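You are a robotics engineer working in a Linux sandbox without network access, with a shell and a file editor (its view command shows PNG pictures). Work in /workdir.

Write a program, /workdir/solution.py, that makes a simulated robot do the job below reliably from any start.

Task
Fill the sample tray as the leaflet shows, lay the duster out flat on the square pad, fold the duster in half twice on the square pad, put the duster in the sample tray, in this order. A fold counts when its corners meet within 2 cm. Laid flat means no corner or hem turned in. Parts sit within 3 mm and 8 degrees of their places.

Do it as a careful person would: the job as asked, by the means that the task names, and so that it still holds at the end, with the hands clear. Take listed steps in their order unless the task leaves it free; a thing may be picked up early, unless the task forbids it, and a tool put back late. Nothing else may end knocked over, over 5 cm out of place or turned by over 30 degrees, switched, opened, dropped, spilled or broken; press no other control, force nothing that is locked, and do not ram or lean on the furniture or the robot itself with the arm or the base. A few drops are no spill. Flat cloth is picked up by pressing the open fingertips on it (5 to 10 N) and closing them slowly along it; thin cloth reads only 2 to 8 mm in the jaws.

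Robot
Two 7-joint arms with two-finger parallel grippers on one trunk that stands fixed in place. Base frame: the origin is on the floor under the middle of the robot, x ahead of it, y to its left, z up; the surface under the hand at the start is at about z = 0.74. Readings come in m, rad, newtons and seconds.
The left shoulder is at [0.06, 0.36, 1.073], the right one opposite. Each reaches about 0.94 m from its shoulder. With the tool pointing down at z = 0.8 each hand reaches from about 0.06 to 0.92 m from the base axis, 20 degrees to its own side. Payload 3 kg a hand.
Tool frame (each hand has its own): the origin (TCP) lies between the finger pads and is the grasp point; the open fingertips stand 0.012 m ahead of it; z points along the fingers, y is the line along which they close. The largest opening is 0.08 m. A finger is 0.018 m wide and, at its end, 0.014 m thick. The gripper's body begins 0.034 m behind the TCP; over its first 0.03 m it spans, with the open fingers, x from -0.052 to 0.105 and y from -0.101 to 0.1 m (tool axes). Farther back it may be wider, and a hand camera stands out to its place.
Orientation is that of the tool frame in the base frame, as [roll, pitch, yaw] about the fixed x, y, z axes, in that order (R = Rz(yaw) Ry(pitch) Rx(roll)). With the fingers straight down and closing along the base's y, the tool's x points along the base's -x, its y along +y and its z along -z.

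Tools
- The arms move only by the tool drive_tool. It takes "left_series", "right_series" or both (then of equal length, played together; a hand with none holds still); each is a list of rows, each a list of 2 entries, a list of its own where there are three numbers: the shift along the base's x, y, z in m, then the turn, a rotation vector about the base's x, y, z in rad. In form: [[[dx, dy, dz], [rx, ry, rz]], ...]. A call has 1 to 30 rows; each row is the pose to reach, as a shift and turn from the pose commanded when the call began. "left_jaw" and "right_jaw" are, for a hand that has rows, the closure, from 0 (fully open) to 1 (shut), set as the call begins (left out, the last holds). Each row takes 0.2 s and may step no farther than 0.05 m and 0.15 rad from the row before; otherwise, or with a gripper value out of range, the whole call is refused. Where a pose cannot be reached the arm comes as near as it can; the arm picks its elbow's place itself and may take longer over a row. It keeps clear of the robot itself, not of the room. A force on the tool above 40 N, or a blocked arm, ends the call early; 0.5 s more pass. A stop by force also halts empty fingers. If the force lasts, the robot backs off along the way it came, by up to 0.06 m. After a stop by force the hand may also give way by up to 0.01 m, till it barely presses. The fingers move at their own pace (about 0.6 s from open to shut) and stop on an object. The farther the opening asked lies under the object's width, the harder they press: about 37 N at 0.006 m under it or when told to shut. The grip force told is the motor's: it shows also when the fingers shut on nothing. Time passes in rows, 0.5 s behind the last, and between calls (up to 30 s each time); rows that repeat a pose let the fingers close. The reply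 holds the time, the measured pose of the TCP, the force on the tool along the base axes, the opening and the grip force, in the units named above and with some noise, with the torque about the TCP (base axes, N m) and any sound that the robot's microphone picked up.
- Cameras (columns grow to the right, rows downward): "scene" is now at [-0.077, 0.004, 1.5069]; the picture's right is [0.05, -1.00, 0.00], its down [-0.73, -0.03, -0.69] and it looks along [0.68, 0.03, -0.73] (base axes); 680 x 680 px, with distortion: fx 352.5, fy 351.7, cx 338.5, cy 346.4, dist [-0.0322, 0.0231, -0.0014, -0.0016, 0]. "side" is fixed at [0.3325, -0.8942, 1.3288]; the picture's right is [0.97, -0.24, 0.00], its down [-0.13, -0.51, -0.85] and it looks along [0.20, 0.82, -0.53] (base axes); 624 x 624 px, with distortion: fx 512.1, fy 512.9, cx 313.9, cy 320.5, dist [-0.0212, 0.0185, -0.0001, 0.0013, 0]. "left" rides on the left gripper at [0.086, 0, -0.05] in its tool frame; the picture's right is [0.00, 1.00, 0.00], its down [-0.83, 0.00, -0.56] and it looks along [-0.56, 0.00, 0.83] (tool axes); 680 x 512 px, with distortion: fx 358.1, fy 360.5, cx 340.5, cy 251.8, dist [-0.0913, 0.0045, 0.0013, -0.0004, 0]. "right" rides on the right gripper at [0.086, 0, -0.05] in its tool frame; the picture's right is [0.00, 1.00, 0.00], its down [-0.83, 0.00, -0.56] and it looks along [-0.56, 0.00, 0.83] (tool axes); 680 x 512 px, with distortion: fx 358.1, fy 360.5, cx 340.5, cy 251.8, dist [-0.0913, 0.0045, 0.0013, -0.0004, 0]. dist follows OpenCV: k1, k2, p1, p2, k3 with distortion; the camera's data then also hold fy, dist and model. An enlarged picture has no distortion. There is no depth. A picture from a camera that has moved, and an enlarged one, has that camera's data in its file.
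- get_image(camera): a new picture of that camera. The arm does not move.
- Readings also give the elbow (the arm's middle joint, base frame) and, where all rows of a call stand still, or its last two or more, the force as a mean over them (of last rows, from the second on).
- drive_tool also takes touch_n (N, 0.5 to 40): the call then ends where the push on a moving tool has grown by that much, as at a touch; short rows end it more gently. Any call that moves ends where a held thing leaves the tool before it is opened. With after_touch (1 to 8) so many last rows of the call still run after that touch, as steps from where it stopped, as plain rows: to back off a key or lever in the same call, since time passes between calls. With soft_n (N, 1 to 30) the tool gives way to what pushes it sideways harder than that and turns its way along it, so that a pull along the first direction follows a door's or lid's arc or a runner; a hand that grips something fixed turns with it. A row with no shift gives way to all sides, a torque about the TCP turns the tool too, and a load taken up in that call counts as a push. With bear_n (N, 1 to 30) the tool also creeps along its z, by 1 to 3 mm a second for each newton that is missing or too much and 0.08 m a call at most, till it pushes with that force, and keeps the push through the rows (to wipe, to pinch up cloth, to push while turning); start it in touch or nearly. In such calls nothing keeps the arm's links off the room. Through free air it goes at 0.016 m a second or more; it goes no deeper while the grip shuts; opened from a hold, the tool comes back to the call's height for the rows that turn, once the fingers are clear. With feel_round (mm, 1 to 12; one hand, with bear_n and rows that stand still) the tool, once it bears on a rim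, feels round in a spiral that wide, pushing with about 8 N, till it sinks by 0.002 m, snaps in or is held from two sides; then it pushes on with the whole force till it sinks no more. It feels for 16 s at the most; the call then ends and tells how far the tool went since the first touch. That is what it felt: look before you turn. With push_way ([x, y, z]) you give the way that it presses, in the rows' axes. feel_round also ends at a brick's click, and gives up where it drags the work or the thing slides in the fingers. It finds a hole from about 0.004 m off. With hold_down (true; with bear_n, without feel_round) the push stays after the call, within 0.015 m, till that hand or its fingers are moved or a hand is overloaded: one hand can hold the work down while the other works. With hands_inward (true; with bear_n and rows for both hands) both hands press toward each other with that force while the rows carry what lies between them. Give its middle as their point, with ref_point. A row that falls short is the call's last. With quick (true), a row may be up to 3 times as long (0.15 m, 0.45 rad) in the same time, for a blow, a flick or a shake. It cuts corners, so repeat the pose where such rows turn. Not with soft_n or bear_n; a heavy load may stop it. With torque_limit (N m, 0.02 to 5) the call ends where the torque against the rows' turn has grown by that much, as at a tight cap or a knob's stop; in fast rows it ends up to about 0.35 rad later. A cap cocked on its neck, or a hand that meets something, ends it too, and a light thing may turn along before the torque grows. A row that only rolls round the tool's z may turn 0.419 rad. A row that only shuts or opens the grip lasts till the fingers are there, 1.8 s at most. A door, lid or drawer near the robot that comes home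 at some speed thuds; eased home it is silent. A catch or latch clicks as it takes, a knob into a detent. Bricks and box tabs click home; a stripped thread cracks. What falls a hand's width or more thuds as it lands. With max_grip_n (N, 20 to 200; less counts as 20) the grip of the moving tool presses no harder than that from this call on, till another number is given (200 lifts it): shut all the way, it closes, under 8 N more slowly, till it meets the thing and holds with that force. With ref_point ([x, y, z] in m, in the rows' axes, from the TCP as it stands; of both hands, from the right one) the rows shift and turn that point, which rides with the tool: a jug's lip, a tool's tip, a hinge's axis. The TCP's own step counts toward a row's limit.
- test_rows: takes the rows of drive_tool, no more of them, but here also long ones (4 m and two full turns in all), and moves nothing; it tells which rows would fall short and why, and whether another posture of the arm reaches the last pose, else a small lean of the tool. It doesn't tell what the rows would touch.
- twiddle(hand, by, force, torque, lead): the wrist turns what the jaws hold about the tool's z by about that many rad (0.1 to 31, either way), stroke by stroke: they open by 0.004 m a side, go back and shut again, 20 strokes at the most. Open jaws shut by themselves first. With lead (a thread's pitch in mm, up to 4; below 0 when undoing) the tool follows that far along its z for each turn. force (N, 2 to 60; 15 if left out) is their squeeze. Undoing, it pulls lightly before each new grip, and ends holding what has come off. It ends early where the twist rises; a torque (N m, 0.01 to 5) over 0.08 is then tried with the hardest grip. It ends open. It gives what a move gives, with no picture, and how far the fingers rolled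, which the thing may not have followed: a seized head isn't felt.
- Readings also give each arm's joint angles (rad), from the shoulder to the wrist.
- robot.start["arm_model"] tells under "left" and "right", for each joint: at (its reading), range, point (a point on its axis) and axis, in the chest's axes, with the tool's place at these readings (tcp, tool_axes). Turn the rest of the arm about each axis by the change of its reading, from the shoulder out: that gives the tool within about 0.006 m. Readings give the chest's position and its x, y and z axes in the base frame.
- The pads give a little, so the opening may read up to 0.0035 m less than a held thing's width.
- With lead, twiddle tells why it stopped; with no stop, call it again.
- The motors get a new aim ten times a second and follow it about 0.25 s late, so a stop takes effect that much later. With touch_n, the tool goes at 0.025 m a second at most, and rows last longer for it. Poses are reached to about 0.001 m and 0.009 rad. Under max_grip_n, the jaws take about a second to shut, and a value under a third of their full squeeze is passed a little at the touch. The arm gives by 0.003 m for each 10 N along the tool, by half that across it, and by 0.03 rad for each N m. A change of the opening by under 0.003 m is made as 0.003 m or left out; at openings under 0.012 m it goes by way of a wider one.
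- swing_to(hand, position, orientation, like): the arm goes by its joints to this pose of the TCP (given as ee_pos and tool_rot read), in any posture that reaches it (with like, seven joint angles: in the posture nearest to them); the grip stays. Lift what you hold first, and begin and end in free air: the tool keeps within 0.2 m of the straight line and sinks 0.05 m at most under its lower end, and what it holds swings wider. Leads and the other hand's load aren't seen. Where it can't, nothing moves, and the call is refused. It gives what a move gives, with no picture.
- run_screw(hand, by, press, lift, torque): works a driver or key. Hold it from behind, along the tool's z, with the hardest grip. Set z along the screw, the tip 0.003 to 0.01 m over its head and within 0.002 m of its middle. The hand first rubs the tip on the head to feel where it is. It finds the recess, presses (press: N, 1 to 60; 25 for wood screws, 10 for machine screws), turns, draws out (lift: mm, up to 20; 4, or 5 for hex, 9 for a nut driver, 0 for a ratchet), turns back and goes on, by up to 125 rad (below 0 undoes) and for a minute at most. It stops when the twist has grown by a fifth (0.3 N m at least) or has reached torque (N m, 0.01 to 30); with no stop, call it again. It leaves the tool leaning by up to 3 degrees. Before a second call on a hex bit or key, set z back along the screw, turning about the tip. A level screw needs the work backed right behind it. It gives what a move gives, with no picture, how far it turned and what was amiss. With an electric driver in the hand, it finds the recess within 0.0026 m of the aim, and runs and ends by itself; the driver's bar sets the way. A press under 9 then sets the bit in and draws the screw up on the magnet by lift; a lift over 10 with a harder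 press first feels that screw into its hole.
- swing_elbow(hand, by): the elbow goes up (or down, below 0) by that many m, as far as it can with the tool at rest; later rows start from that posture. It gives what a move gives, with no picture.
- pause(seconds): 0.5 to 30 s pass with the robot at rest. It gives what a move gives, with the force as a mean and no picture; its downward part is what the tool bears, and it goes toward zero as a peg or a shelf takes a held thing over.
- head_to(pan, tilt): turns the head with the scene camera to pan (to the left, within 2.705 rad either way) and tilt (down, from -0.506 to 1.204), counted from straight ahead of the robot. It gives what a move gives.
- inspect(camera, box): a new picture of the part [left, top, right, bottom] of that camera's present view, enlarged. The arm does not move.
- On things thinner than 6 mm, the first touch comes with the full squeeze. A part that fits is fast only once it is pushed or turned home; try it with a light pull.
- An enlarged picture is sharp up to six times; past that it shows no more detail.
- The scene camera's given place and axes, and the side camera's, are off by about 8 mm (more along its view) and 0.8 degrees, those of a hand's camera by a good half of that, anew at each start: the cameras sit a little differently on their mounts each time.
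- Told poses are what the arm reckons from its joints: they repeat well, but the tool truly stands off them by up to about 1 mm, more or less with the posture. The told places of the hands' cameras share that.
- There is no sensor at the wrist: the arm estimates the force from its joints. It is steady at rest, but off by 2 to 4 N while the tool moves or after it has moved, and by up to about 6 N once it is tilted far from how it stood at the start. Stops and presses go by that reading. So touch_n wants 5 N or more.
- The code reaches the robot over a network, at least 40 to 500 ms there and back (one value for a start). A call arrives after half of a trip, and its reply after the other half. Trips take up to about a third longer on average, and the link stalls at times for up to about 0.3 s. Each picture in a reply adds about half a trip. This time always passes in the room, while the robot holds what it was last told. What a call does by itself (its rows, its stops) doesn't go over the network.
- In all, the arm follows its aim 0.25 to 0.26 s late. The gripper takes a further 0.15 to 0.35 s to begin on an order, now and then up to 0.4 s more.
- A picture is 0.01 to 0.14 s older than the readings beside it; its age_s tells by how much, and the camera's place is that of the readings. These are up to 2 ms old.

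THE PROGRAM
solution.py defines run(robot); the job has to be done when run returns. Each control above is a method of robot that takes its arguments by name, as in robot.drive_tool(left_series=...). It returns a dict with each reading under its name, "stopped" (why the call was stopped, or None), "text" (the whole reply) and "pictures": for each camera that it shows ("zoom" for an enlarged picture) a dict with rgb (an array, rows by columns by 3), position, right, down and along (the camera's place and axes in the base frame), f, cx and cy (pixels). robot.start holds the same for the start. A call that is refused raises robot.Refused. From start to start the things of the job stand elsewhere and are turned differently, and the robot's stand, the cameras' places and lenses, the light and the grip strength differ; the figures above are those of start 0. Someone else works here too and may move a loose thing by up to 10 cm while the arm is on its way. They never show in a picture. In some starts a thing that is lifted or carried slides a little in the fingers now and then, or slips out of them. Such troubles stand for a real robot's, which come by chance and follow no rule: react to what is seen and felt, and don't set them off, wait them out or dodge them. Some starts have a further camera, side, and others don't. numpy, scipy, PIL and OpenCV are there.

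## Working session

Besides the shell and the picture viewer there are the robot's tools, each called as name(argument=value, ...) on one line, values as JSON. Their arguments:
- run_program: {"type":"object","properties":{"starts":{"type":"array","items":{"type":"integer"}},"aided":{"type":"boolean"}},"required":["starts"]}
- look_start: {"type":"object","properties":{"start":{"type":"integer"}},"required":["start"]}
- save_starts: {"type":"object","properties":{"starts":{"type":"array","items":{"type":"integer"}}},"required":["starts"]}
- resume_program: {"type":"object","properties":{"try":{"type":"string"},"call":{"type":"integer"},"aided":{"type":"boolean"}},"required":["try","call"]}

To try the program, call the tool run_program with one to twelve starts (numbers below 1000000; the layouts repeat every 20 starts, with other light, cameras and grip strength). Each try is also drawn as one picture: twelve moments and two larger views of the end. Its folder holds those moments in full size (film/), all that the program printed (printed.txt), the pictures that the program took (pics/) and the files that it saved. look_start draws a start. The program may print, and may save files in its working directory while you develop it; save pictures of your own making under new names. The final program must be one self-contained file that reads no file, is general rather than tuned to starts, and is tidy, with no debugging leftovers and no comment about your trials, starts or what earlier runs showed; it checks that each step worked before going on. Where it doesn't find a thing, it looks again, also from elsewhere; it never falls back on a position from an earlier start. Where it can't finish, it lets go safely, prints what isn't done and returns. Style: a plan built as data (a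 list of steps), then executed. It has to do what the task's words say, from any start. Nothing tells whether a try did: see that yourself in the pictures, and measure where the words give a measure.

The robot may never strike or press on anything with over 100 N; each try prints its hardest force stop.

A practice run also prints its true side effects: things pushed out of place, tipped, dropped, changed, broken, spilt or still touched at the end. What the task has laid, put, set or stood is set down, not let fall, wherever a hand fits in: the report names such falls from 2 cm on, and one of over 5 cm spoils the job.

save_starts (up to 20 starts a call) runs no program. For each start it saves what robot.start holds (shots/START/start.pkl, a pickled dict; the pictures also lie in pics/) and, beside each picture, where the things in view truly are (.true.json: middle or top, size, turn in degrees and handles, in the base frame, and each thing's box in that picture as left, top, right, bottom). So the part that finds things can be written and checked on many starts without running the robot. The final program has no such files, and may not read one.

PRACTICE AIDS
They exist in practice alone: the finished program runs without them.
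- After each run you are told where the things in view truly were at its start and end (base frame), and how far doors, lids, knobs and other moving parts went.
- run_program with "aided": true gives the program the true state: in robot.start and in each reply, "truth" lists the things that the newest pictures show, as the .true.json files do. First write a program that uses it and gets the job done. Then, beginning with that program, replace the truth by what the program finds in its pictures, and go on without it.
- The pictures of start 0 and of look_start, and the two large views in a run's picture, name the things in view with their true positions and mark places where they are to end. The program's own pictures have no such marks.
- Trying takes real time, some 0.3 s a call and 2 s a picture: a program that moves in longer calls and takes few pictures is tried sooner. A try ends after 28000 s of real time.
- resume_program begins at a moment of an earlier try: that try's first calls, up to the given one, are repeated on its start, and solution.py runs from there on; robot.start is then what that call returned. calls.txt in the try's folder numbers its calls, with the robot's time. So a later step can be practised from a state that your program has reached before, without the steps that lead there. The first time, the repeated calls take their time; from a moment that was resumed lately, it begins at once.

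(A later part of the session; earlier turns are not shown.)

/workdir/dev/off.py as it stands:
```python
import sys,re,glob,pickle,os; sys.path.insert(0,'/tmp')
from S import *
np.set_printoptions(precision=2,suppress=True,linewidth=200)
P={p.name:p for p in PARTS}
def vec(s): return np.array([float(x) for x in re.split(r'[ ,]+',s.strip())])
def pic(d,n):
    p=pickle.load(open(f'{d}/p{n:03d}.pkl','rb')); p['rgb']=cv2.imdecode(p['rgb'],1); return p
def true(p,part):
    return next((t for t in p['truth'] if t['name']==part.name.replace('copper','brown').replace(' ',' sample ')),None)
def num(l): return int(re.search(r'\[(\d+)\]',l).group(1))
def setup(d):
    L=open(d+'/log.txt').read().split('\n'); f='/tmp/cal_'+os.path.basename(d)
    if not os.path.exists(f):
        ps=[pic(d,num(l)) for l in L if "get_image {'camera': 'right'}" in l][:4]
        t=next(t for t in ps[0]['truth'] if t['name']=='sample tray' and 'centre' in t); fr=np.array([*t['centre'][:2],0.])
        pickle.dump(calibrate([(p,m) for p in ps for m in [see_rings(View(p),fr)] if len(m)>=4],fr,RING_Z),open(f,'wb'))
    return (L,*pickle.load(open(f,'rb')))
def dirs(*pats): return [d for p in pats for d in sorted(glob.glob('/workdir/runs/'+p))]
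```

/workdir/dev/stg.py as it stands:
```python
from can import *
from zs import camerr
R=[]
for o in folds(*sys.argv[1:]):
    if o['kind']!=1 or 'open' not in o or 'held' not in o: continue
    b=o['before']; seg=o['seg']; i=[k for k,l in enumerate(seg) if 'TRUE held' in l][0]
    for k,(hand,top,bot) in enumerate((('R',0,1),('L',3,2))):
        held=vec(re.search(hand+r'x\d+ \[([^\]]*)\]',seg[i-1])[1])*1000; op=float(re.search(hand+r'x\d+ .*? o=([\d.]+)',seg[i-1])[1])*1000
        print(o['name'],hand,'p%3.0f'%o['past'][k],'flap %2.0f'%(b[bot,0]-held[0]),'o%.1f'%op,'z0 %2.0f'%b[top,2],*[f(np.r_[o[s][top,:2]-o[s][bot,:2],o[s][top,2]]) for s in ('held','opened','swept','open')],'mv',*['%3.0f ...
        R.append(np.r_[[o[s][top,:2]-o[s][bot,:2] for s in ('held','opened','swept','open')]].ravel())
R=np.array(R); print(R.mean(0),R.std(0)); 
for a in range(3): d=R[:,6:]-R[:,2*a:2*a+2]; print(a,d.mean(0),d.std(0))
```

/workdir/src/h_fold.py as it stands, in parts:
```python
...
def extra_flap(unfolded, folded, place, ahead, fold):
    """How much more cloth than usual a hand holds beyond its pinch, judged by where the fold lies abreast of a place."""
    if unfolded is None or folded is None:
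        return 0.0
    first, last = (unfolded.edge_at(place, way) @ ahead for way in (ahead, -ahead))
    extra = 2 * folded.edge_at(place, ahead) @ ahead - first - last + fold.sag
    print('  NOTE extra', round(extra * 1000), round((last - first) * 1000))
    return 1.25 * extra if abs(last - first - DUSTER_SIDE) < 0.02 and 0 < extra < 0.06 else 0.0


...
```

```bash
cd /workdir/dev; cat ../src/*.py > /tmp/S.py; python can.py '069*'; python stg.py '069*'; grep -h "NOTE extra" ../runs/069*/log.txt | tr -d '\n' | sed 's/NOTE extra//g'; grep -h real ../runs/069*/log.txt | tr '\n' ' '
```

```text
first: top-bottom right, left | z | bottom moved | past
069:140 ( 24, 23) (-12, 12) z (  3, 10,  5,  3) was (  6, 11, 11,  8) mv (  0, -2) (  0, -2) [34. 34.] 23 
069:142 ( 22,  7) (  9,  3) z (  3,  7,  4,  9) was ( 19, 21,  6,  7) mv (  3, -5) ( -1,  0) [17. 19.] 21 
069:143 (  2, 11) ( -8,  4) z ( 12,  8,  3, 14) was (  8,  9,  3,  3) mv (  8,  1) (  2,  0) [17. 21.] 13 
069:144 ( 15,  1) ( -8,  7) z (  5,  9, 12, 15) was ( 11,  9, 13,  3) mv ( -2,  1) (  3,  1) [17. 19.] 8 
069:146 ( -2,  3) ( -1, -6) z ( 13,  5,  5,  7) was (  4,  5,  9, 13) mv ( -2,  2) ( 15,  1) [20. 22.] 16 
069:149 (  3,  1) ( 15, -6) z ( 15,  5,  3,  3) was (  8,  8,  8,  3) mv ( -3,  1) ( -1,  4) [17. 34.] 13 
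069:149 (  9,  1) (  8,-10) z ( 14,  3,  7, 25) was (  3,  3, 12,  3) mv ( -5, -1) (  6,  0) [17. 19.] 19 
069:151 ( 22, 16) (  0,  7) z (  4,  9,  3, 21) was (  6, 10,  3,  3) mv ( -2,  1) (  2, -1) [17. 19.] 17 
069:153 (  8, 10) ( -4,  6) z ( 11,  3,  8,  6) was (  5,  3, 11, 14) mv ( -1, -2) (  2,  1) [17. 22.] 10 
069:155 (  7,  7) ( -5, -1) z (  8,  7,  8, 20) was ( 10, 11, 13,  5) mv ( -4, -1) ( 13,  0) [17. 22.] 13 
069:157 (  8,  4) ( -4, -5) z ( 11,  6,  3, 14) was (  5, 12,  3,  6) mv ( -7,  0) ( 10,  3) [24. 24.] 16 
069:158 (  7,  7) (-10,  6) z ( 17,  7,  9,  6) was (  8, 12,  9,  5) mv (  3,  1) (  8, -2) [17. 19.] 12 
second/stow: offsets from the bottom ply (FL): NL, NR, FR(top)
069:140 2 (-11, 12) ( -3,  2) (-25, 12) z (  4,  3, 14, 13) h28 [34.] 7 
069:140 4 (-14,  9) (-14, -4) (-35, -9) z (  8,  6, 13, 14) h36   
069:142 2 (  9,  3) (  8,  7) (-10,  5) z (  3,  5, 20, 15) h19 [34.] 6 
069:142 4 (  6,  0) (  5,  3) ( -5, -7) z (  6, 10, 22, 17) h14   
069:143 2 ( -3,  6) ( -3, 11) ( -1,  9) z (  3,  7, 13, 22) h11 [34.] 12 
069:143 4 ( -5, -4) ( -4, -3) (  4, -7) z (  6, 12, 17, 23) h9   
069:144 2 ( -9,  7) (-17, 26) (-25, 18) z ( 12, 16, 10,  8) h31 [34.] 12 
069:144 4 ( -7,  2) (-18, 19) (-22,  7) z ( 16, 17, 13, 13) h26   
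069:146 2 (  0, -3) ( -7, 11) (  0,  3) z (  4,  8,  9, 14) h16 [34.] 8 
069:146 4 (  2, -2) ( -8,  7) (  2,  1) z (  8, 11, 13, 16) h13   
069:149 2 ( 14, -5) ( 10,  0) ( 10,-11) z (  3,  3, 11, 13) h15 [34.] 7 
069:149 4 ( 37, -3) ( 70,-19) ( 86,-46) z (  6,  6,  6, 20) h98   X
069:149 2 ( 17, -3) ( 11, -1) ( -3, -7) z (  3,  8, 11, 18) h20 [34.] 11 
069:149 4 ( 15,  1) (  4,  0) ( -2,-13) z (  7, 13, 14, 20) h22   
069:151 2 (  2,  7) (  2,  4) (-16,  3) z (  3, 19, 20, 13) h18 [34.] 15 
069:151 4 ( -7,  3) ( -7, -2) (-22, -7) z (  6, 27, 16, 14) h23   
069:153 2 ( -5,  7) (  2, 18) ( -7, 13) z (  5,  3,  9, 20) h18 [34.] 17 
069:153 4 ( -7,  2) ( -2, 11) ( -6,  3) z (  8,  7, 13, 23) h11   
069:155 2 (  2,  1) ( -6,  9) ( -9,  8) z (  6, 14, 14, 15) h13 [34.] 8 
069:155 4 ( -4, -3) (-14, -4) (-11, -6) z ( 11, 20, 16, 15) h15   
069:157 2 ( -2, -2) ( -3,  3) ( -9, -1) z (  3, 11, 12, 12) h9 [34.] 4 
069:157 4 ( -1, -4) ( -6, -2) ( -3,-13) z (  6, 15, 16, 15) h13   
069:158 2 (-11,  7) (  4,  5) ( -7,  5) z (  6,  3,  9, 13) h15 [34.] 5 
069:158 4 (-14,  3) (  1,  3) ( -4,  1) z (  9,  8, 13, 15) h15   
069:140 R p 34 flap 37 o2.2 z0  6 (-28, 45, 48) (-29, 43, 52) ( 24, 23,  3) ( 24, 23,  3) mv  -2  -2   0
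069:140 L p 34 flap 33 o2.2 z0  8 (-36, 12, 28) (-13, 11, 15) (-11, 11,  3) (-12, 12,  3) mv  -1   0   0
069:142 R p 17 flap 17 o2.9 z0 19 (-33,  7, 37) (  4,  7, 34) ( 20,  5,  3) ( 22,  7,  3) mv  -1   3   3
069:142 L p 19 flap 13 o2.2 z0  7 (-41,-13, 31) ( -3,  0, 30) (  8,  3,  6) (  9,  3,  9) mv  -1  -1  -1
069:143 R p 17 flap 18 o2.4 z0  8 (-33, 20, 30) ( -2, 12, 21) (  3, 10, 12) (  2, 11, 12) mv   0   7   8
069:143 L p 21 flap 23 o2.7 z0  3 (-29,  4, 21) (-14,  3, 18) ( -6,  3, 13) ( -8,  4, 14) mv   1   2   2
069:144 R p 17 flap 16 o2.2 z0 11 ( -3, -1, 34) (  7,  4, 28) ( 15,  2,  4) ( 15,  1,  5) mv  -3  -2  -2
069:144 L p 19 flap 16 o2.7 z0  3 (-41,  0, 23) (-12,  7, 16) ( -8,  7, 14) ( -8,  7, 15) mv   2   6   3
069:146 R p 20 flap 22 o2.2 z0  4 (-40, 10, 31) ( -3,  4, 17) ( -2,  3, 13) ( -2,  3, 13) mv  -1  -2  -2
069:146 L p 22 flap 19 o2.6 z0 13 (-31,-17, 38) (-14,-18, 26) (  0, -6,  6) ( -1, -6,  7) mv  13  14  15
069:149 R p 17 flap 19 o2.0 z0  8 (-25,  3, 29) ( -5,  2, 24) (  5,  1, 10) (  3,  1, 15) mv  -4  -3  -3
069:149 L p 34 flap 31 o2.7 z0  3 (-25,-15, 41) (-24,-11, 37) ( 15, -5,  3) ( 15, -6,  3) mv  -2  -1  -1
069:149 R p 17 flap 17 o2.0 z0  3 (-17,  4, 26) (  1,  5, 19) (  9,  1, 13) (  9,  1, 14) mv  -4  -5  -5
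069:149 L p 19 flap 17 o2.3 z0  3 (-32,-10, 23) (-26, -6, 22) ( 15,-11, 13) (  8,-10, 25) mv   2   7   6
069:151 R p 17 flap 14 o2.8 z0  6 (-19, 12, 37) (  7, 19, 34) ( 23, 15,  3) ( 22, 16,  4) mv  -4  -3  -2
069:151 L p 19 flap 22 o2.8 z0  3 (-40,  2, 21) (-25,  7, 26) ( -4,  5, 26) (  0,  7, 21) mv   0   2   2
069:153 R p 17 flap 22 o2.8 z0  5 (-14, 14, 38) (  4, 11, 20) (  7,  8, 14) (  8, 10, 11) mv  -1  -1  -1
069:153 L p 22 flap 21 o2.8 z0 14 (-44, -6, 34) ( -3,  6, 10) ( -4,  6,  4) ( -4,  6,  6) mv   0   2   2
069:155 R p 17 flap 13 o6.5 z0 10 (-10, 11, 36) (  8,  8, 11) (  8,  7,  9) (  7,  7,  8) mv  -6  -5  -4
069:155 L p 22 flap 20 o2.7 z0  5 (-27, -8, 40) (-25, -8, 39) (-17, -9, 25) ( -5, -1, 20) mv  12  13  13
069:157 R p 24 flap 24 o2.2 z0  5 (-31,  3, 24) (  3,  6, 19) (  8,  4,  9) (  8,  4, 11) mv  -7  -7  -7
069:157 L p 24 flap 26 o2.0 z0  6 (-61,-15, 25) (-39,-11, 33) ( -4, -5, 14) ( -4, -5, 14) mv  10  10  10
069:158 R p 17 flap 19 o2.7 z0  8 (-34,  7, 27) ( -6,  9, 34) (  8,  7, 17) (  7,  7, 17) mv  -1   2   3
069:158 L p 19 flap 18 o2.7 z0  5 (-35, -8, 40) (-11,  3,  7) (-11,  8,  5) (-10,  6,  6) mv   8   8   8
[-30.38   2.54  -9.17   4.71   4.21   3.88   4.38   4.5 ] [11.96 13.39 12.86 11.5  10.91  7.4  10.07  7.16]
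0 [34.75  1.96] [11.4   8.19]
1 [13.54 -0.21] [13.95  5.54]
2 [0.17 0.62] [3.09 1.8 ]
   21 251   20 256   -14 257   -1 254   -1 260   -8 266   -3 258   2 265   -4 268   -13 255   -2 268   -4 268   2 262   2 264   -11 268   -8 280   18 276   -11 273   -10 278   -7 272   -10 275   -8 276   -6 266   -13 273   0 272   2 270   -3 271   -8 266   2 262   -3 267   6 268   4 258   0 266   -5 269   -3 270   -9 271real 1002.3655476570129 real 1534.3590257167816 real 1872.2065477371216 real 1687.851319551468 real 1385.635171175003     if time.time()-_T0>CAP: raise SystemError('real time cap') SystemError: real time cap real 2103.3204386234283 real 2053.665023326874 real 1518.0820310115814 real 930.0932157039642 real 1143.8600130081177 real 1435.4819149971008 real 1617.3294563293457 
```

```bash
cd /workdir/dev; ls -lt --time-style=+%d_%H:%M . | awk '{print $6,$7,$5}' | tr '\n' ';'; echo; grep -h "^def \|^# " e[0-9]*.py | sort | uniq -c | sort -rn | awk '{$1="";print}' | cut -c1-70 | tr '\n' ';' | cut -c1-5000
```

```text
  ;28_09:14 e19.py 1434;28_09:14 src_0915 4096;28_09:11 stg.py 932;28_09:09 dec.py 1584;28_09:07 hv.py 619;28_09:07 can.py 2104;28_07:28 tl.py 1092;28_07:28 tl4.py 1815;28_07:28 tl3.py 1165;28_07:18 e18.py 616;28_07:17 tl2.py 847;28_07:11 x.py 1217;28_06:58 zz.py 704;28_06:57 fv.py 1217;28_06:57 fd.py 1605;28_06:57 strips.py 1208;28_06:56 fh3.py 1020;28_06:56 bay2.py 1192;28_06:06 e17.py 3283;28_06:04 fh2.py 1448;28_06:03 fh.py 2537;28_06:03 fl.py 1493;28_06:02 lf.py 750;28_06:01 tr4.py 1202;28_06:00 st.py 1054;28_05:38 e16.py 2392;28_05:37 tr3.py 1385;28_05:37 f2.py 1520;28_04:45 e15.py 2374;28_04:44 bay.py 1210;28_04:44 ed.py 426;28_04:43 tr2.py 1220;28_04:42 tr.py 1347;28_04:40 fe2.py 1196;28_04:40 fe.py 1349;28_04:34 sum.sh 480;28_03:52 e14.py 1543;28_03:48 f1.py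 1860;28_03:27 devlib.py 3504;28_03:26 zs.py 1319;28_02:09 x13b.py 124;28_02:09 x13.py 774;28_02:09 t11.py 923;28_02:08 t10.py 622;28_02:06 t9.py 1418;28_02:03 t8.py 1448;28_02:03 off.py 1126;28_02:02 pickerr.py 1466;28_02:01 inhand.py 1678;28_02:00 ctxlog.sh 482;28_01:36 rel.py 1954;28_01:36 e12.py 900;28_01:36 e11.py 136;28_01:36 e10.py 960;28_01:36 src_0130 4096;28_01:34 sheet.py 628;28_01:24 moved.py 546;28_01:09 e9.py 851;27_23:25 rs.sh 257;27_23:25 ctx.py 997;27_23:14 xlib.py 154;27_23:14 h_ridge.py 4204;27_22:33 ends.py 837;27_21:47 h_old.py 6329;27_21:47 g_old.py 15006;27_21:18 l.sh 289;27_21:16 seq.py 1145;27_21:04 zoomc.py 642;27_21:04 show.sh 230;27_21:03 looks.py 1434;27_20:11 t7.py 1743;27_20:07 t6.py 1220;27_20:06 t5.py 513;27_20:04 t4.py 1605;27_20:01 e7.py 739;27_19:39 e8.py 1137;27_19:04 pics.py 460;27_18:49 last.sh 160;27_18:36 e6.py 1395;27_18:20 t3.py 934;27_18:20 e5.py 829;27_18:19 calL18.pkl 252;27_18:19 calR18.pkl 252;27_18:19 calL13.pkl 252;27_18:19 calR13.pkl 252;27_18:19 calL11.pkl 252;27_18:19 calR11.pkl 252;27_18:19 calL9.pkl 252;27_18:19 calR9.pkl 252;27_18:19 calL7.pkl 252;27_18:19 calR7.pkl 252;27_18:19 calL5.pkl 252;27_18:19 calR5.pkl 252;27_18:19 calL3.pkl 252;27_18:19 calR3.pkl 252;27_18:19 calL0.pkl 252;27_18:19 calR0.pkl 252;27_18:19 t1.py 878;27_18:17 t2.py 760;27_18:15 ld.py 1608;27_18:08 e4.py 2067;27_18:07 geo2.py 1439;27_18:07 cal18.pkl 436;27_18:07 cal13.pkl 436;27_18:07 cal11.pkl 436;27_18:07 cal9.pkl 436;27_18:07 cal7.pkl 436;27_18:07 cal5.pkl 436;27_18:07 cal3.pkl 436;27_18:07 cal0.pkl 436;27_18:07 geo1.py 1774;27_18:03 e3.py 1531;27_17:56 e2.py 1673;27_17:56 lib1.py 641;27_17:52 e1.py 1198;27_17:52 mk.sh 44;27_17:52 lib0.py 3972;27_17:51 mont.py 664;27_17:49 summ.py 766;
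 def run(robot):; def hooked(step):; def stow2(job):; def corners(job,cam,idx):; def check_fold(job,unfolded,fold):; def wipe2(job,a0,a1,b0,b1,force,lean=0.0):; def unstow(job):; def tr(b,legs):; def test(b,goals):; def tell(robot,part,job):; def snap(job,tag):; def slack_round(job,shape,first):; def pick(job,part,pose):; def peeks(job,hand,corner,yaw,slants=(.25,.65)):; def look_down_on(job,place):; def grip(job,v,z=0.003):; def cloth_steps(job):;
```

```bash
cd /workdir/dev; python zs.py 1 6 260 '069*'
```

```text
(no output)
```

View /workdir/view/a.png

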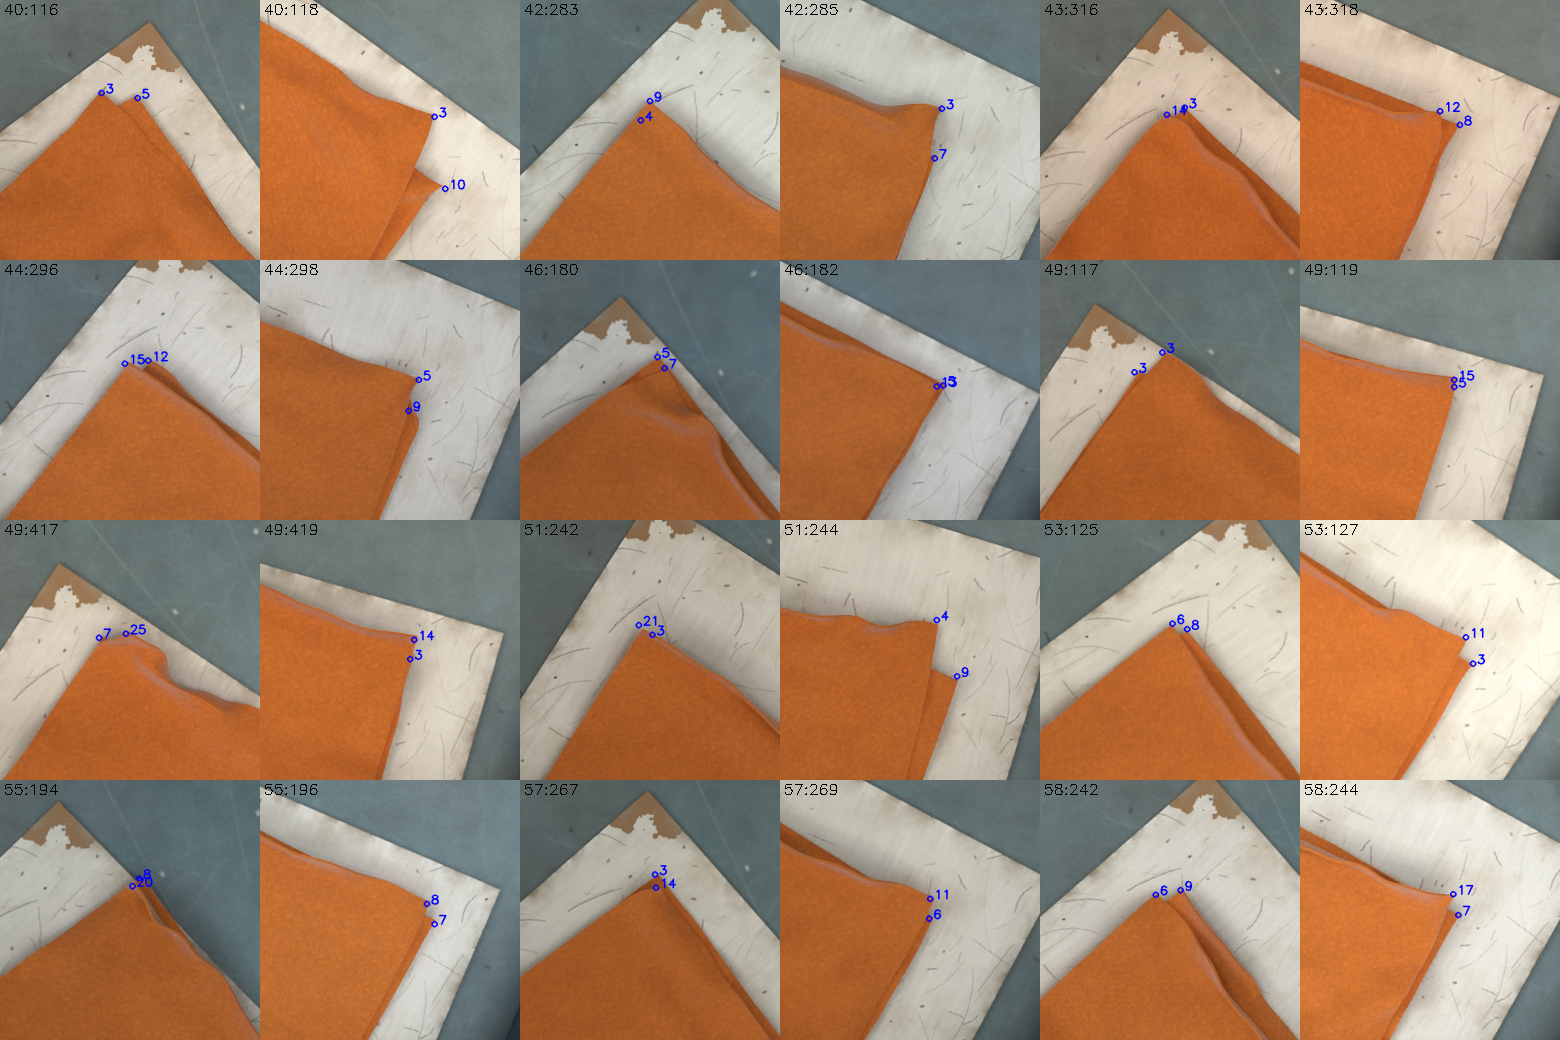

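```bash
cd /workdir/dev; cat h_ridge.py; cd ../runs; ls -ld --time-style=+%d_%H:%M 0[2-4]* | awk '{print $6,$7}' | grep "27_2[23]" | tr '\n' ';'
```

```text
# ---------------------------------------------------------------- folding the duster

STRIP = np.array([DUSTER_SIDE / 2, DUSTER_SIDE])
PACKET = np.array([DUSTER_SIDE / 2, DUSTER_SIDE / 2])


def measures(shape, size, slack=0.013):
    """Whether the outline is that of neatly stacked layers of this length and width."""
    over = 2 * shape.half - size
    return over.max() < slack and over.min() > -0.012 and shape.spread * DUSTER_SIDE ** 2 > 0.9 * size.prod()


def fold_way(job):
    """Which way the first fold comes to lie from its open edges: where the hands have the more room."""
    return 1.0 if job.pad[0] < 0.53 else -1.0


def press_fold(job, hands, way):
    """Let go of a fold, tip it over and press it down."""
    job.body.stay(hands, 2, opening=0.02)
    poses = {hand: job.body.pose(hand) for hand in hands}
    job.body.drive({hand: [Pose(at_height(pose.position[:2] + way * ahead, TABLE_Z + 0.027), pose.yaw)
                           for ahead in (0.012, 0.025)] for hand, pose in poses.items()}, step=0.01)
    job.body.stay(hands, 6, bear_n=6)
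    rise(job, hands, HOVER_Z)


def pat_corners(job, hand, shape, z=PRESS_Z):
    """Stroke outward onto the packet's four corners and press them down."""
    way = np.array([-fold_way(job), 1.0])
    pose = Pose(at_height(placed(way * (shape.half - 0.014), shape.frame), z + 0.006), shape.frame[2])
    press(job, {hand: pose}, 0.0, 10, {hand: way * 0.025})
    rise(job, [hand], HOVER_Z + 0.02)


def fold_once(job):
    """Lift the duster by its middle line, so that the halves hang together, and lay them down."""
    tips = np.array([tip.place for tip in job.duster.tips])
    right, left = tips[:2].mean(0), tips[2:].mean(0)
    line = (left + right) / 2, unit(left - right), distance(left, right) - 2 * RIDGE_PINCH.inset
    pinch(job, in_line(*line), RIDGE_PINCH)
    way = X * fold_way(job)
    land(job, in_line(*line, TABLE_Z + 0.14), in_line(job.pad[:2] + way * 0.075, Y, line[2]), way, FOLD_LANDING)
    press_fold(job, HANDS, way)
    shape = look_at_duster(job, job.pad[:2])
    if not (measures(shape, STRIP) and on_pad(job, shape)):
        raise Trouble("the corners do not meet")


def fold_twice(job):
    """Do the same across the strip, with one hand, so that the second fold faces the tray."""
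    shape = job.duster
    spot = X * fold_way(job) * (DOUBLE_RIDGE_PINCH.inset - shape.half[0])
    pose = Pose(at_height(placed(spot, shape.frame), PRESS_Z + 0.002), shape.frame[2])
    pinch(job, {"left": pose}, DOUBLE_RIDGE_PINCH)
    end = Pose(at_height(job.pad[:2] + [0.02, -0.055], PRESS_Z))
    land(job, {"left": pose.level(TABLE_Z + 0.14)}, {"left": end}, -Y, FOLD_LANDING)
    press_fold(job, ["left"], -Y)
    pat_corners(job, "left", look_at_duster(job, job.pad[:2]))
    shape = look_at_duster(job, job.pad[:2])
    if not (measures(shape, PACKET) and on_pad(job, shape)):
        raise Trouble("the corners do not meet")


def look_in_bay(job):
    bay = placed(BAY_MIDDLE, job.tray)
    view = look_from(job, "right", looking_pose(at_height(bay, TABLE_Z), 0.3, 0.0, 0.15))
    shape = duster_shape(view, bay, 0.25, TRAY_FLOOR_Z + 0.012)
    job.body.robot.seen(shape)
    if not (shape and measures(shape, PACKET, 0.017) and box_gap(bay_frame(job), BAY_HALF, shape.points).max() < 0):
        raise Trouble("it does not lie folded in the bay")
    return shape


def stow(job):
    """Take the packet by its fold, draw it over the tray's wall and lay it in the bay."""
    shape = job.duster
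    park(job, "left")
    place = placed((0.0, PACKET_PINCH.inset - shape.half[1]), shape.frame)
    pinch(job, {"right": Pose(at_height(place, PRESS_Z + 0.003), shape.frame[2], -Y * 0.04)}, PACKET_PINCH)
    stations = [Pose(at_height(place - Y * 0.03, TABLE_Z + 0.065), shape.frame[2], -Y * 0.2)]
    stations += [Pose(at_height(placed(BAY_MIDDLE + Y * aside, job.tray), TABLE_Z + high), job.tray[2], -Y * 0.3)
                 for aside, high in ((0.12, 0.075), (0.04, 0.075), (-0.04, 0.045), (-0.05, 0.032))]
    carry(job, [{"right": station} for station in stations], step=0.02)
    press_fold(job, ["right"], -Y)
    pat_corners(job, "right", look_in_bay(job), PRESS_Z + 0.003)
    look_in_bay(job)
27_22:25 037_start0;27_22:25 037_start1;27_22:01 037_start10;27_22:20 037_start11;27_22:05 037_start5;27_22:14 037_start7;27_22:00 037_start9;27_22:47 038_start10;27_23:24 039_start10;27_23:35 040_start9;27_23:49 041_start5;
```

```bash
cd /workdir/runs; for d in 038* 039* 040* 041* 042*; do echo "== $d"; grep "TRUE\|STEP\|Could\|NOTE" $d/log.txt | cut -c1-210 | tail -14; done 2>/dev/null | head -90; grep -h "RIDGE_PINCH =\|FOLD_LANDING =" ../dev/*.py ../dev/src_0130/*.py
```

```text
== 038_start10
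NOTE variant 0 (0.046, 0.016, 12, 0.05, 0.05) /workdir/runs/038_start10 22:45:47
  TRUE  open 0.5 top 0.76 z [3, 3, 11, 20] d [268, 9, 264, 18, 267, 266] h268 [[0.403, 0.26, 0.743], [0.402, -0.008, 0.743], [0.399, -0.007, 0.751], [0.406, 0.257, 0.76]]
  TRUE pinched open 0.48 top 0.771 z [3, 3, 29, 20] d [259, 28, 255, 18, 260, 255] h259 [[0.401, 0.244, 0.743], [0.418, -0.014, 0.743], [0.408, -0.015, 0.769], [0.405, 0.24, 0.76]]
  TRUE landed open 0.23 top 0.787 z [3, 11, 47, 18] d [53, 43, 41, 16, 55, 49] h53 [[0.4, 0.244, 0.743], [0.424, 0.197, 0.751], [0.406, 0.212, 0.787], [0.402, 0.24, 0.758]]
  TRUE opened open 0.23 top 0.782 z [3, 26, 41, 13] d [43, 44, 30, 10, 39, 36] h41 [[0.399, 0.244, 0.743], [0.409, 0.209, 0.766], [0.404, 0.25, 0.781], [0.4, 0.241, 0.753]]
  TRUE swept open 0.27 top 0.766 z [3, 13, 4, 7] d [24, 13, 28, 4, 26, 24] h27 [[0.399, 0.244, 0.743], [0.41, 0.263, 0.753], [0.404, 0.27, 0.744], [0.399, 0.243, 0.747]]
  TRUE pressed open 0.27 top 0.758 z [3, 12, 3, 6] d [25, 12, 28, 3, 27, 24] h28 [[0.399, 0.244, 0.743], [0.41, 0.264, 0.752], [0.405, 0.27, 0.743], [0.399, 0.243, 0.746]]
  TRUE  open 0.27 top 0.758 z [3, 12, 3, 6] d [25, 12, 28, 3, 27, 24] h28 [[0.399, 0.244, 0.743], [0.41, 0.264, 0.752], [0.405, 0.27, 0.743], [0.399, 0.243, 0.746]]
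== 039_start10
  TRUE  open 1.0 top 0.754 z [14, 8, 9, 11] d [264, 265, 265, 257, 370, 373] h373 [[0.612, 0.233, 0.754], [0.591, -0.03, 0.748], [0.327, -0.003, 0.749], [0.356, 0.26, 0.751]]
STEP fold_once
  TRUE pinched open 0.94 top 0.769 z [14, 8, 29, 27] d [265, 253, 253, 240, 359, 357] h358 [[0.608, 0.224, 0.754], [0.571, -0.038, 0.748], [0.323, 0.007, 0.769], [0.37, 0.256, 0.767]]
  TRUE ahead open 0.58 top 0.839 z [14, 8, 99, 88] d [265, 149, 259, 132, 292, 301] h291 [[0.608, 0.224, 0.754], [0.571, -0.038, 0.748], [0.456, -0.011, 0.839], [0.501, 0.244, 0.828]]
  TRUE ahead open 0.58 top 0.839 z [14, 8, 99, 88] d [265, 149, 259, 132, 292, 301] h291 [[0.608, 0.224, 0.754], [0.571, -0.038, 0.748], [0.456, -0.011, 0.839], [0.501, 0.244, 0.828]]
  TRUE opened open 0.51 top 0.756 z [14, 8, 9, 5] d [265, 14, 259, 13, 268, 256] h268 [[0.608, 0.224, 0.754], [0.572, -0.038, 0.748], [0.558, -0.039, 0.749], [0.602, 0.216, 0.745]]
  TRUE swept open 0.51 top 0.756 z [13, 8, 4, 5] d [264, 14, 260, 14, 268, 256] h268 [[0.611, 0.223, 0.753], [0.572, -0.038, 0.748], [0.559, -0.04, 0.744], [0.602, 0.216, 0.745]]
  TRUE  open 0.51 top 0.756 z [14, 8, 7, 5] d [265, 13, 259, 13, 268, 256] h268 [[0.608, 0.224, 0.754], [0.572, -0.038, 0.748], [0.559, -0.039, 0.747], [0.602, 0.216, 0.745]]
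STEP fold_twice
  TRUE pinched open 0.48 top 0.769 z [14, 11, 19, 5] d [257, 17, 238, 12, 246, 249] h257 [[0.608, 0.208, 0.754], [0.558, -0.044, 0.751], [0.551, -0.031, 0.759], [0.603, 0.201, 0.745]]
  TRUE ahead open 0.31 top 0.847 z [14, 93, 96, 5] d [159, 15, 151, 12, 152, 157] h138 [[0.608, 0.208, 0.754], [0.577, 0.074, 0.833], [0.569, 0.086, 0.836], [0.603, 0.201, 0.745]]
  TRUE opened open 0.27 top 0.785 z [14, 30, 28, 5] d [37, 4, 33, 13, 35, 36] h34 [[0.609, 0.208, 0.754], [0.603, 0.175, 0.77], [0.6, 0.177, 0.768], [0.603, 0.201, 0.745]]
  TRUE swept open 0.27 top 0.775 z [14, 16, 14, 5] d [22, 21, 12, 12, 13, 20] h22 [[0.61, 0.208, 0.754], [0.606, 0.186, 0.756], [0.597, 0.205, 0.754], [0.604, 0.202, 0.745]]
  TRUE  open 0.27 top 0.775 z [14, 16, 15, 5] d [22, 21, 13, 12, 15, 20] h22 [[0.61, 0.208, 0.754], [0.606, 0.186, 0.756], [0.596, 0.204, 0.755], [0.604, 0.202, 0.745]]
== 040_start9
  TRUE  open 0.97 top 0.754 z [6, 8, 10, 13] d [265, 268, 258, 264, 374, 372] h374 [[0.644, -0.107, 0.746], [0.379, -0.109, 0.748], [0.381, 0.159, 0.75], [0.639, 0.157, 0.753]]
STEP fold_once
  TRUE pinched open 0.92 top 0.77 z [6, 30, 21, 13] d [255, 241, 232, 265, 348, 353] h353 [[0.627, -0.112, 0.746], [0.374, -0.095, 0.77], [0.393, 0.145, 0.761], [0.625, 0.153, 0.753]]
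  TRUE ahead open 0.55 top 0.838 z [6, 97, 96, 13] d [151, 243, 127, 264, 290, 288] h276 [[0.627, -0.112, 0.746], [0.507, -0.096, 0.837], [0.531, 0.146, 0.836], [0.627, 0.152, 0.753]]
  TRUE ahead open 0.55 top 0.838 z [6, 97, 96, 13] d [151, 242, 127, 264, 289, 288] h276 [[0.627, -0.112, 0.746], [0.507, -0.096, 0.837], [0.531, 0.145, 0.836], [0.627, 0.152, 0.753]]
  TRUE opened open 0.5 top 0.767 z [4, 18, 27, 12] d [16, 250, 19, 265, 258, 258] h265 [[0.628, -0.113, 0.744], [0.624, -0.106, 0.758], [0.621, 0.144, 0.767], [0.629, 0.152, 0.752]]
  TRUE swept open 0.5 top 0.761 z [3, 9, 10, 12] d [7, 258, 5, 265, 261, 262] h265 [[0.628, -0.113, 0.743], [0.626, -0.11, 0.749], [0.628, 0.148, 0.75], [0.63, 0.152, 0.752]]
  TRUE  open 0.5 top 0.761 z [3, 12, 11, 12] d [10, 257, 5, 265, 261, 261] h265 [[0.628, -0.113, 0.743], [0.626, -0.109, 0.752], [0.628, 0.148, 0.751], [0.63, 0.152, 0.752]]
STEP fold_twice
  TRUE pinched open 0.47 top 0.767 z [4, 11, 11, 12] d [10, 258, 5, 261, 256, 263] h263 [[0.616, -0.123, 0.744], [0.609, -0.124, 0.751], [0.627, 0.133, 0.751], [0.629, 0.138, 0.752]]
  TRUE ahead open 0.28 top 0.85 z [98, 104, 12, 12] d [8, 156, 5, 159, 155, 160] h134 [[0.628, 0.004, 0.838], [0.623, 0.007, 0.844], [0.627, 0.133, 0.752], [0.629, 0.138, 0.752]]
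  TRUE opened open 0.27 top 0.78 z [36, 40, 12, 12] d [14, 51, 5, 66, 61, 56] h61 [[0.631, 0.077, 0.776], [0.629, 0.09, 0.78], [0.628, 0.133, 0.752], [0.629, 0.138, 0.752]]
  TRUE swept open 0.28 top 0.769 z [23, 21, 11, 12] d [11, 20, 5, 34, 30, 24] h32 [[0.633, 0.106, 0.763], [0.628, 0.116, 0.761], [0.628, 0.133, 0.751], [0.63, 0.138, 0.752]]
  TRUE  open 0.28 top 0.77 z [23, 21, 12, 12] d [12, 19, 5, 34, 30, 24] h32 [[0.634, 0.106, 0.763], [0.628, 0.116, 0.761], [0.628, 0.133, 0.752], [0.629, 0.138, 0.752]]
== 041_start5
NOTE variant 1 0 /workdir/runs/041_start5 23:46:52
  TRUE  open 0.99 top 0.754 z [13, 3, 8, 3] d [266, 261, 267, 260, 375, 371] h375 [[0.594, 0.303, 0.753], [0.586, 0.037, 0.743], [0.325, 0.042, 0.748], [0.334, 0.309, 0.743]]
STEP fold_once
  TRUE pinched open 0.92 top 0.766 z [13, 3, 26, 13] d [262, 258, 253, 253, 363, 362] h363 [[0.591, 0.293, 0.753], [0.573, 0.032, 0.743], [0.317, 0.055, 0.766], [0.338, 0.307, 0.753]]
  TRUE ahead open 0.57 top 0.844 z [14, 3, 104, 79] d [263, 152, 261, 133, 295, 300] h290 [[0.591, 0.294, 0.754], [0.573, 0.032, 0.743], [0.46, 0.046, 0.844], [0.475, 0.305, 0.819]]
  TRUE ahead open 0.57 top 0.844 z [14, 3, 104, 79] d [263, 151, 262, 133, 295, 300] h290 [[0.591, 0.294, 0.754], [0.573, 0.032, 0.743], [0.461, 0.045, 0.844], [0.475, 0.305, 0.819]]
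  TRUE opened open 0.5 top 0.757 z [12, 3, 17, 17] d [262, 18, 258, 15, 267, 253] h267 [[0.593, 0.293, 0.752], [0.574, 0.032, 0.743], [0.563, 0.028, 0.757], [0.581, 0.285, 0.757]]
  TRUE swept open 0.5 top 0.757 z [12, 3, 16, 17] d [262, 18, 260, 16, 269, 253] h269 [[0.594, 0.293, 0.752], [0.574, 0.032, 0.743], [0.563, 0.026, 0.756], [0.581, 0.285, 0.757]]
  TRUE  open 0.5 top 0.757 z [13, 3, 17, 17] d [263, 19, 260, 15, 270, 253] h270 [[0.591, 0.294, 0.753], [0.574, 0.032, 0.743], [0.562, 0.026, 0.757], [0.58, 0.285, 0.757]]
STEP fold_twice
== 042_start7
  TRUE  open 0.97 top 0.752 z [10, 9, 4, 4] d [264, 263, 258, 263, 373, 368] h373 [[0.506, 0.258, 0.75], [0.507, -0.006, 0.749], [0.77, -0.006, 0.744], [0.769, 0.252, 0.744]]
STEP fold_once
  TRUE pinched open 0.91 top 0.774 z [28, 29, 4, 3] d [237, 255, 258, 245, 351, 353] h352 [[0.511, 0.245, 0.768], [0.5, 0.008, 0.769], [0.753, -0.008, 0.744], [0.755, 0.25, 0.743]]
  TRUE ahead open 0.53 top 0.845 z [101, 103, 4, 3] d [238, 142, 258, 148, 288, 286] h271 [[0.645, 0.241, 0.841], [0.652, 0.003, 0.843], [0.753, -0.008, 0.744], [0.755, 0.25, 0.743]]
  TRUE ahead open 0.53 top 0.845 z [101, 103, 4, 3] d [238, 143, 258, 148, 288, 286] h271 [[0.645, 0.241, 0.841], [0.651, 0.003, 0.843], [0.753, -0.008, 0.744], [0.755, 0.25, 0.743]]
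  TRUE opened open 0.49 top 0.773 z [33, 8, 4, 3] d [252, 6, 258, 33, 253, 258] h258 [[0.742, 0.243, 0.773], [0.749, -0.008, 0.748], [0.754, -0.008, 0.744], [0.755, 0.25, 0.743]]
  TRUE swept open 0.5 top 0.756 z [13, 9, 4, 3] d [256, 8, 259, 12, 253, 262] h262 [[0.76, 0.245, 0.753], [0.748, -0.011, 0.749], [0.754, -0.008, 0.744], [0.756, 0.251, 0.743]]
  TRUE  open 0.49 top 0.758 z [16, 8, 4, 3] d [256, 7, 259, 14, 254, 261] h261 [[0.758, 0.246, 0.756], [0.749, -0.01, 0.748], [0.754, -0.008, 0.744], [0.756, 0.251, 0.743]]
STEP fold_twice
  TRUE pinched open 0.47 top 0.769 z [16, 15, 4, 3] d [255, 14, 256, 14, 252, 260] h260 [[0.758, 0.231, 0.756], [0.735, -0.023, 0.755], [0.743, -0.02, 0.744], [0.755, 0.236, 0.743]]
  TRUE ahead open 0.28 top 0.859 z [16, 116, 98, 3] d [154, 21, 162, 14, 150, 166] h131 [[0.758, 0.231, 0.756], [0.748, 0.114, 0.856], [0.753, 0.105, 0.838], [0.755, 0.236, 0.743]]
  TRUE opened open 0.27 top 0.794 z [14, 46, 37, 3] d [51, 12, 58, 13, 47, 62] h47 [[0.759, 0.231, 0.754], [0.755, 0.192, 0.786], [0.762, 0.19, 0.777], [0.755, 0.236, 0.743]]
  TRUE swept open 0.27 top 0.767 z [13, 24, 27, 3] d [16, 18, 38, 12, 27, 25] h29 [[0.76, 0.231, 0.753], [0.752, 0.223, 0.764], [0.762, 0.208, 0.767], [0.755, 0.236, 0.743]]
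  TRUE  open 0.27 top 0.766 z [13, 25, 26, 3] d [16, 18, 37, 12, 26, 26] h29 [[0.76, 0.231, 0.753], [0.753, 0.223, 0.765], [0.762, 0.208, 0.766], [0.755, 0.236, 0.743]]
RIDGE_PINCH = Pinch(opening=0.040, inset=0.022, force=8, least=0.0008)
DOUBLE_RIDGE_PINCH = Pinch(opening=0.062, inset=0.060, force=12, least=0.0026)
FOLD_LANDING = Landing(length=0.122, travel=0.15, low=0.028, lean=0.35)
```

```bash
cd /workdir/runs; for d in 03[2-7]*; do echo "== $d"; sed -n '/fold_once\|in half/,$p' $d/log.txt | grep "TRUE\|STEP\|Could\|NOTE" | cut -c1-80 | head -9; done 2>/dev/null | head -120
```

```text
== 032_start10
== 033_start10
== 034_start10
== 035_start10
== 036_start10
== 037_start0
STEP fold_once 402
  TRUE  open 0.5 top 0.757 z [17, 13, 3, 12] d [21, 259, 22, 259, 277, 241] h277
STEP fold_twice 416
  TRUE  open 0.26 top 0.767 z [3, 3, 7, 21] d [11, 8, 23, 21, 10, 25] h18 [[0.68
  TRUE  open 0.26 top 0.767 z [3, 3, 3, 12] d [11, 4, 20, 13, 9, 22] h20 [[0.682
STEP stow 436
  TRUE  open 0.27 top 0.769 z [6, 7, 11, 10] d [5, 6, 30, 31, 5, 35] h34 [[0.721
  TRUE  open 0.27 top 0.769 z [6, 7, 10, 10] d [5, 5, 31, 31, 4, 35] h35 [[0.721
== 037_start1
STEP fold_once 359
  TRUE  open 0.5 top 0.754 z [10, 4, 10, 3] d [262, 23, 264, 17, 280, 247] h280 
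STEP fold_twice 373
  TRUE  open 0.27 top 0.769 z [8, 10, 3, 3] d [39, 46, 13, 19, 31, 37] h45 [[0.4
  TRUE  open 0.27 top 0.768 z [6, 6, 3, 3] d [34, 44, 15, 17, 31, 33] h44 [[0.44
STEP stow 393
  TRUE  open 0.26 top 0.778 z [17, 13, 8, 10] d [13, 33, 22, 23, 41, 12] h40 [[0
  TRUE  open 0.26 top 0.778 z [15, 12, 6, 10] d [10, 35, 22, 22, 41, 14] h40 [[0
== 037_start10
STEP fold_once 112
  TRUE  open 0.5 top 0.76 z [3, 3, 11, 20] d [268, 9, 264, 18, 267, 266] h268 [[
STEP fold_twice 126
  TRUE  open 0.27 top 0.764 z [9, 8, 3, 24] d [7, 10, 26, 16, 17, 18] h16 [[0.41
  TRUE  open 0.27 top 0.762 z [8, 7, 3, 22] d [7, 9, 24, 15, 16, 17] h15 [[0.409
STEP stow 146
  TRUE  open 0.27 top 0.768 z [12, 12, 6, 25] d [3, 13, 33, 21, 14, 20] h27 [[0.
  TRUE  open 0.27 top 0.768 z [12, 11, 6, 24] d [3, 13, 31, 19, 14, 18] h25 [[0.
== 037_start11
STEP fold_once 263
  TRUE  open 0.51 top 0.758 z [3, 3, 18, 15] d [267, 16, 261, 14, 263, 265] h267
STEP fold_twice 277
  TRUE  open 0.26 top 0.766 z [15, 13, 26, 3] d [7, 16, 26, 14, 16, 17] h14 [[0.
  TRUE  open 0.26 top 0.766 z [10, 9, 21, 3] d [7, 15, 19, 9, 12, 14] h13 [[0.68
STEP stow 298
  TRUE  open 0.25 top 0.77 z [16, 15, 22, 6] d [9, 16, 23, 10, 16, 12] h16 [[0.7
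  TRUE  open 0.25 top 0.77 z [15, 14, 22, 6] d [8, 15, 22, 9, 15, 11] h15 [[0.73
== 037_start3
== 037_start5
STEP fold_once 177
  TRUE  open 0.51 top 0.755 z [3, 4, 9, 6] d [267, 7, 268, 7, 272, 263] h272 [[0
STEP fold_twice 191
  TRUE  open 0.28 top 0.76 z [3, 7, 5, 9] d [33, 4, 13, 24, 36, 10] h35 [[0.432,
  TRUE  open 0.28 top 0.76 z [3, 5, 4, 7] d [31, 5, 12, 23, 35, 10] h35 [[0.428,
STEP stow 211
  TRUE  open 0.26 top 0.767 z [10, 10, 7, 11] d [25, 13, 20, 31, 24, 8] h31 [[0.
  TRUE  open 0.26 top 0.767 z [10, 10, 8, 11] d [25, 12, 20, 33, 23, 9] h33 [[0.
== 037_start7
STEP fold_once 229
  TRUE  open 0.51 top 0.756 z [5, 7, 8, 11] d [265, 6, 259, 15, 271, 253] h271 [
STEP fold_twice 243
  TRUE  open 0.26 top 0.765 z [12, 4, 5, 16] d [9, 9, 12, 15, 13, 17] h14 [[0.72
  TRUE  open 0.26 top 0.765 z [10, 4, 4, 17] d [7, 8, 13, 16, 13, 17] h14 [[0.72
STEP stow 264
  TRUE  open 0.26 top 0.767 z [15, 9, 8, 23] d [6, 4, 25, 25, 9, 26] h24 [[0.772
  TRUE  open 0.26 top 0.766 z [14, 8, 7, 19] d [6, 4, 22, 24, 9, 25] h24 [[0.772
== 037_start9
STEP fold_once 89
  TRUE  open 0.5 top 0.757 z [4, 10, 17, 3] d [11, 268, 16, 267, 272, 262] h272 
STEP fold_twice 103
  TRUE  open 0.28 top 0.77 z [3, 5, 30, 16] d [34, 31, 15, 20, 34, 23] h34 [[0.4
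  TRUE  open 0.28 top 0.765 z [3, 4, 19, 7] d [42, 23, 12, 24, 30, 20] h42 [[0.4
STEP stow 123
  TRUE  open 0.29 top 0.778 z [6, 8, 22, 13] d [36, 27, 25, 26, 50, 22] h47 [[0.
```

```bash
cd /workdir/dev; sed -n '/in half 1/,/ZOOM/p' ../runs/069_start153/log.txt | cut -c1-260 | head -24; grep -n "PAD_Z =" ../src/*.py
```

```text
../src/c_things.py:22:PAD_HALF, PAD_Z = 0.168, TABLE_Z + 0.002
```

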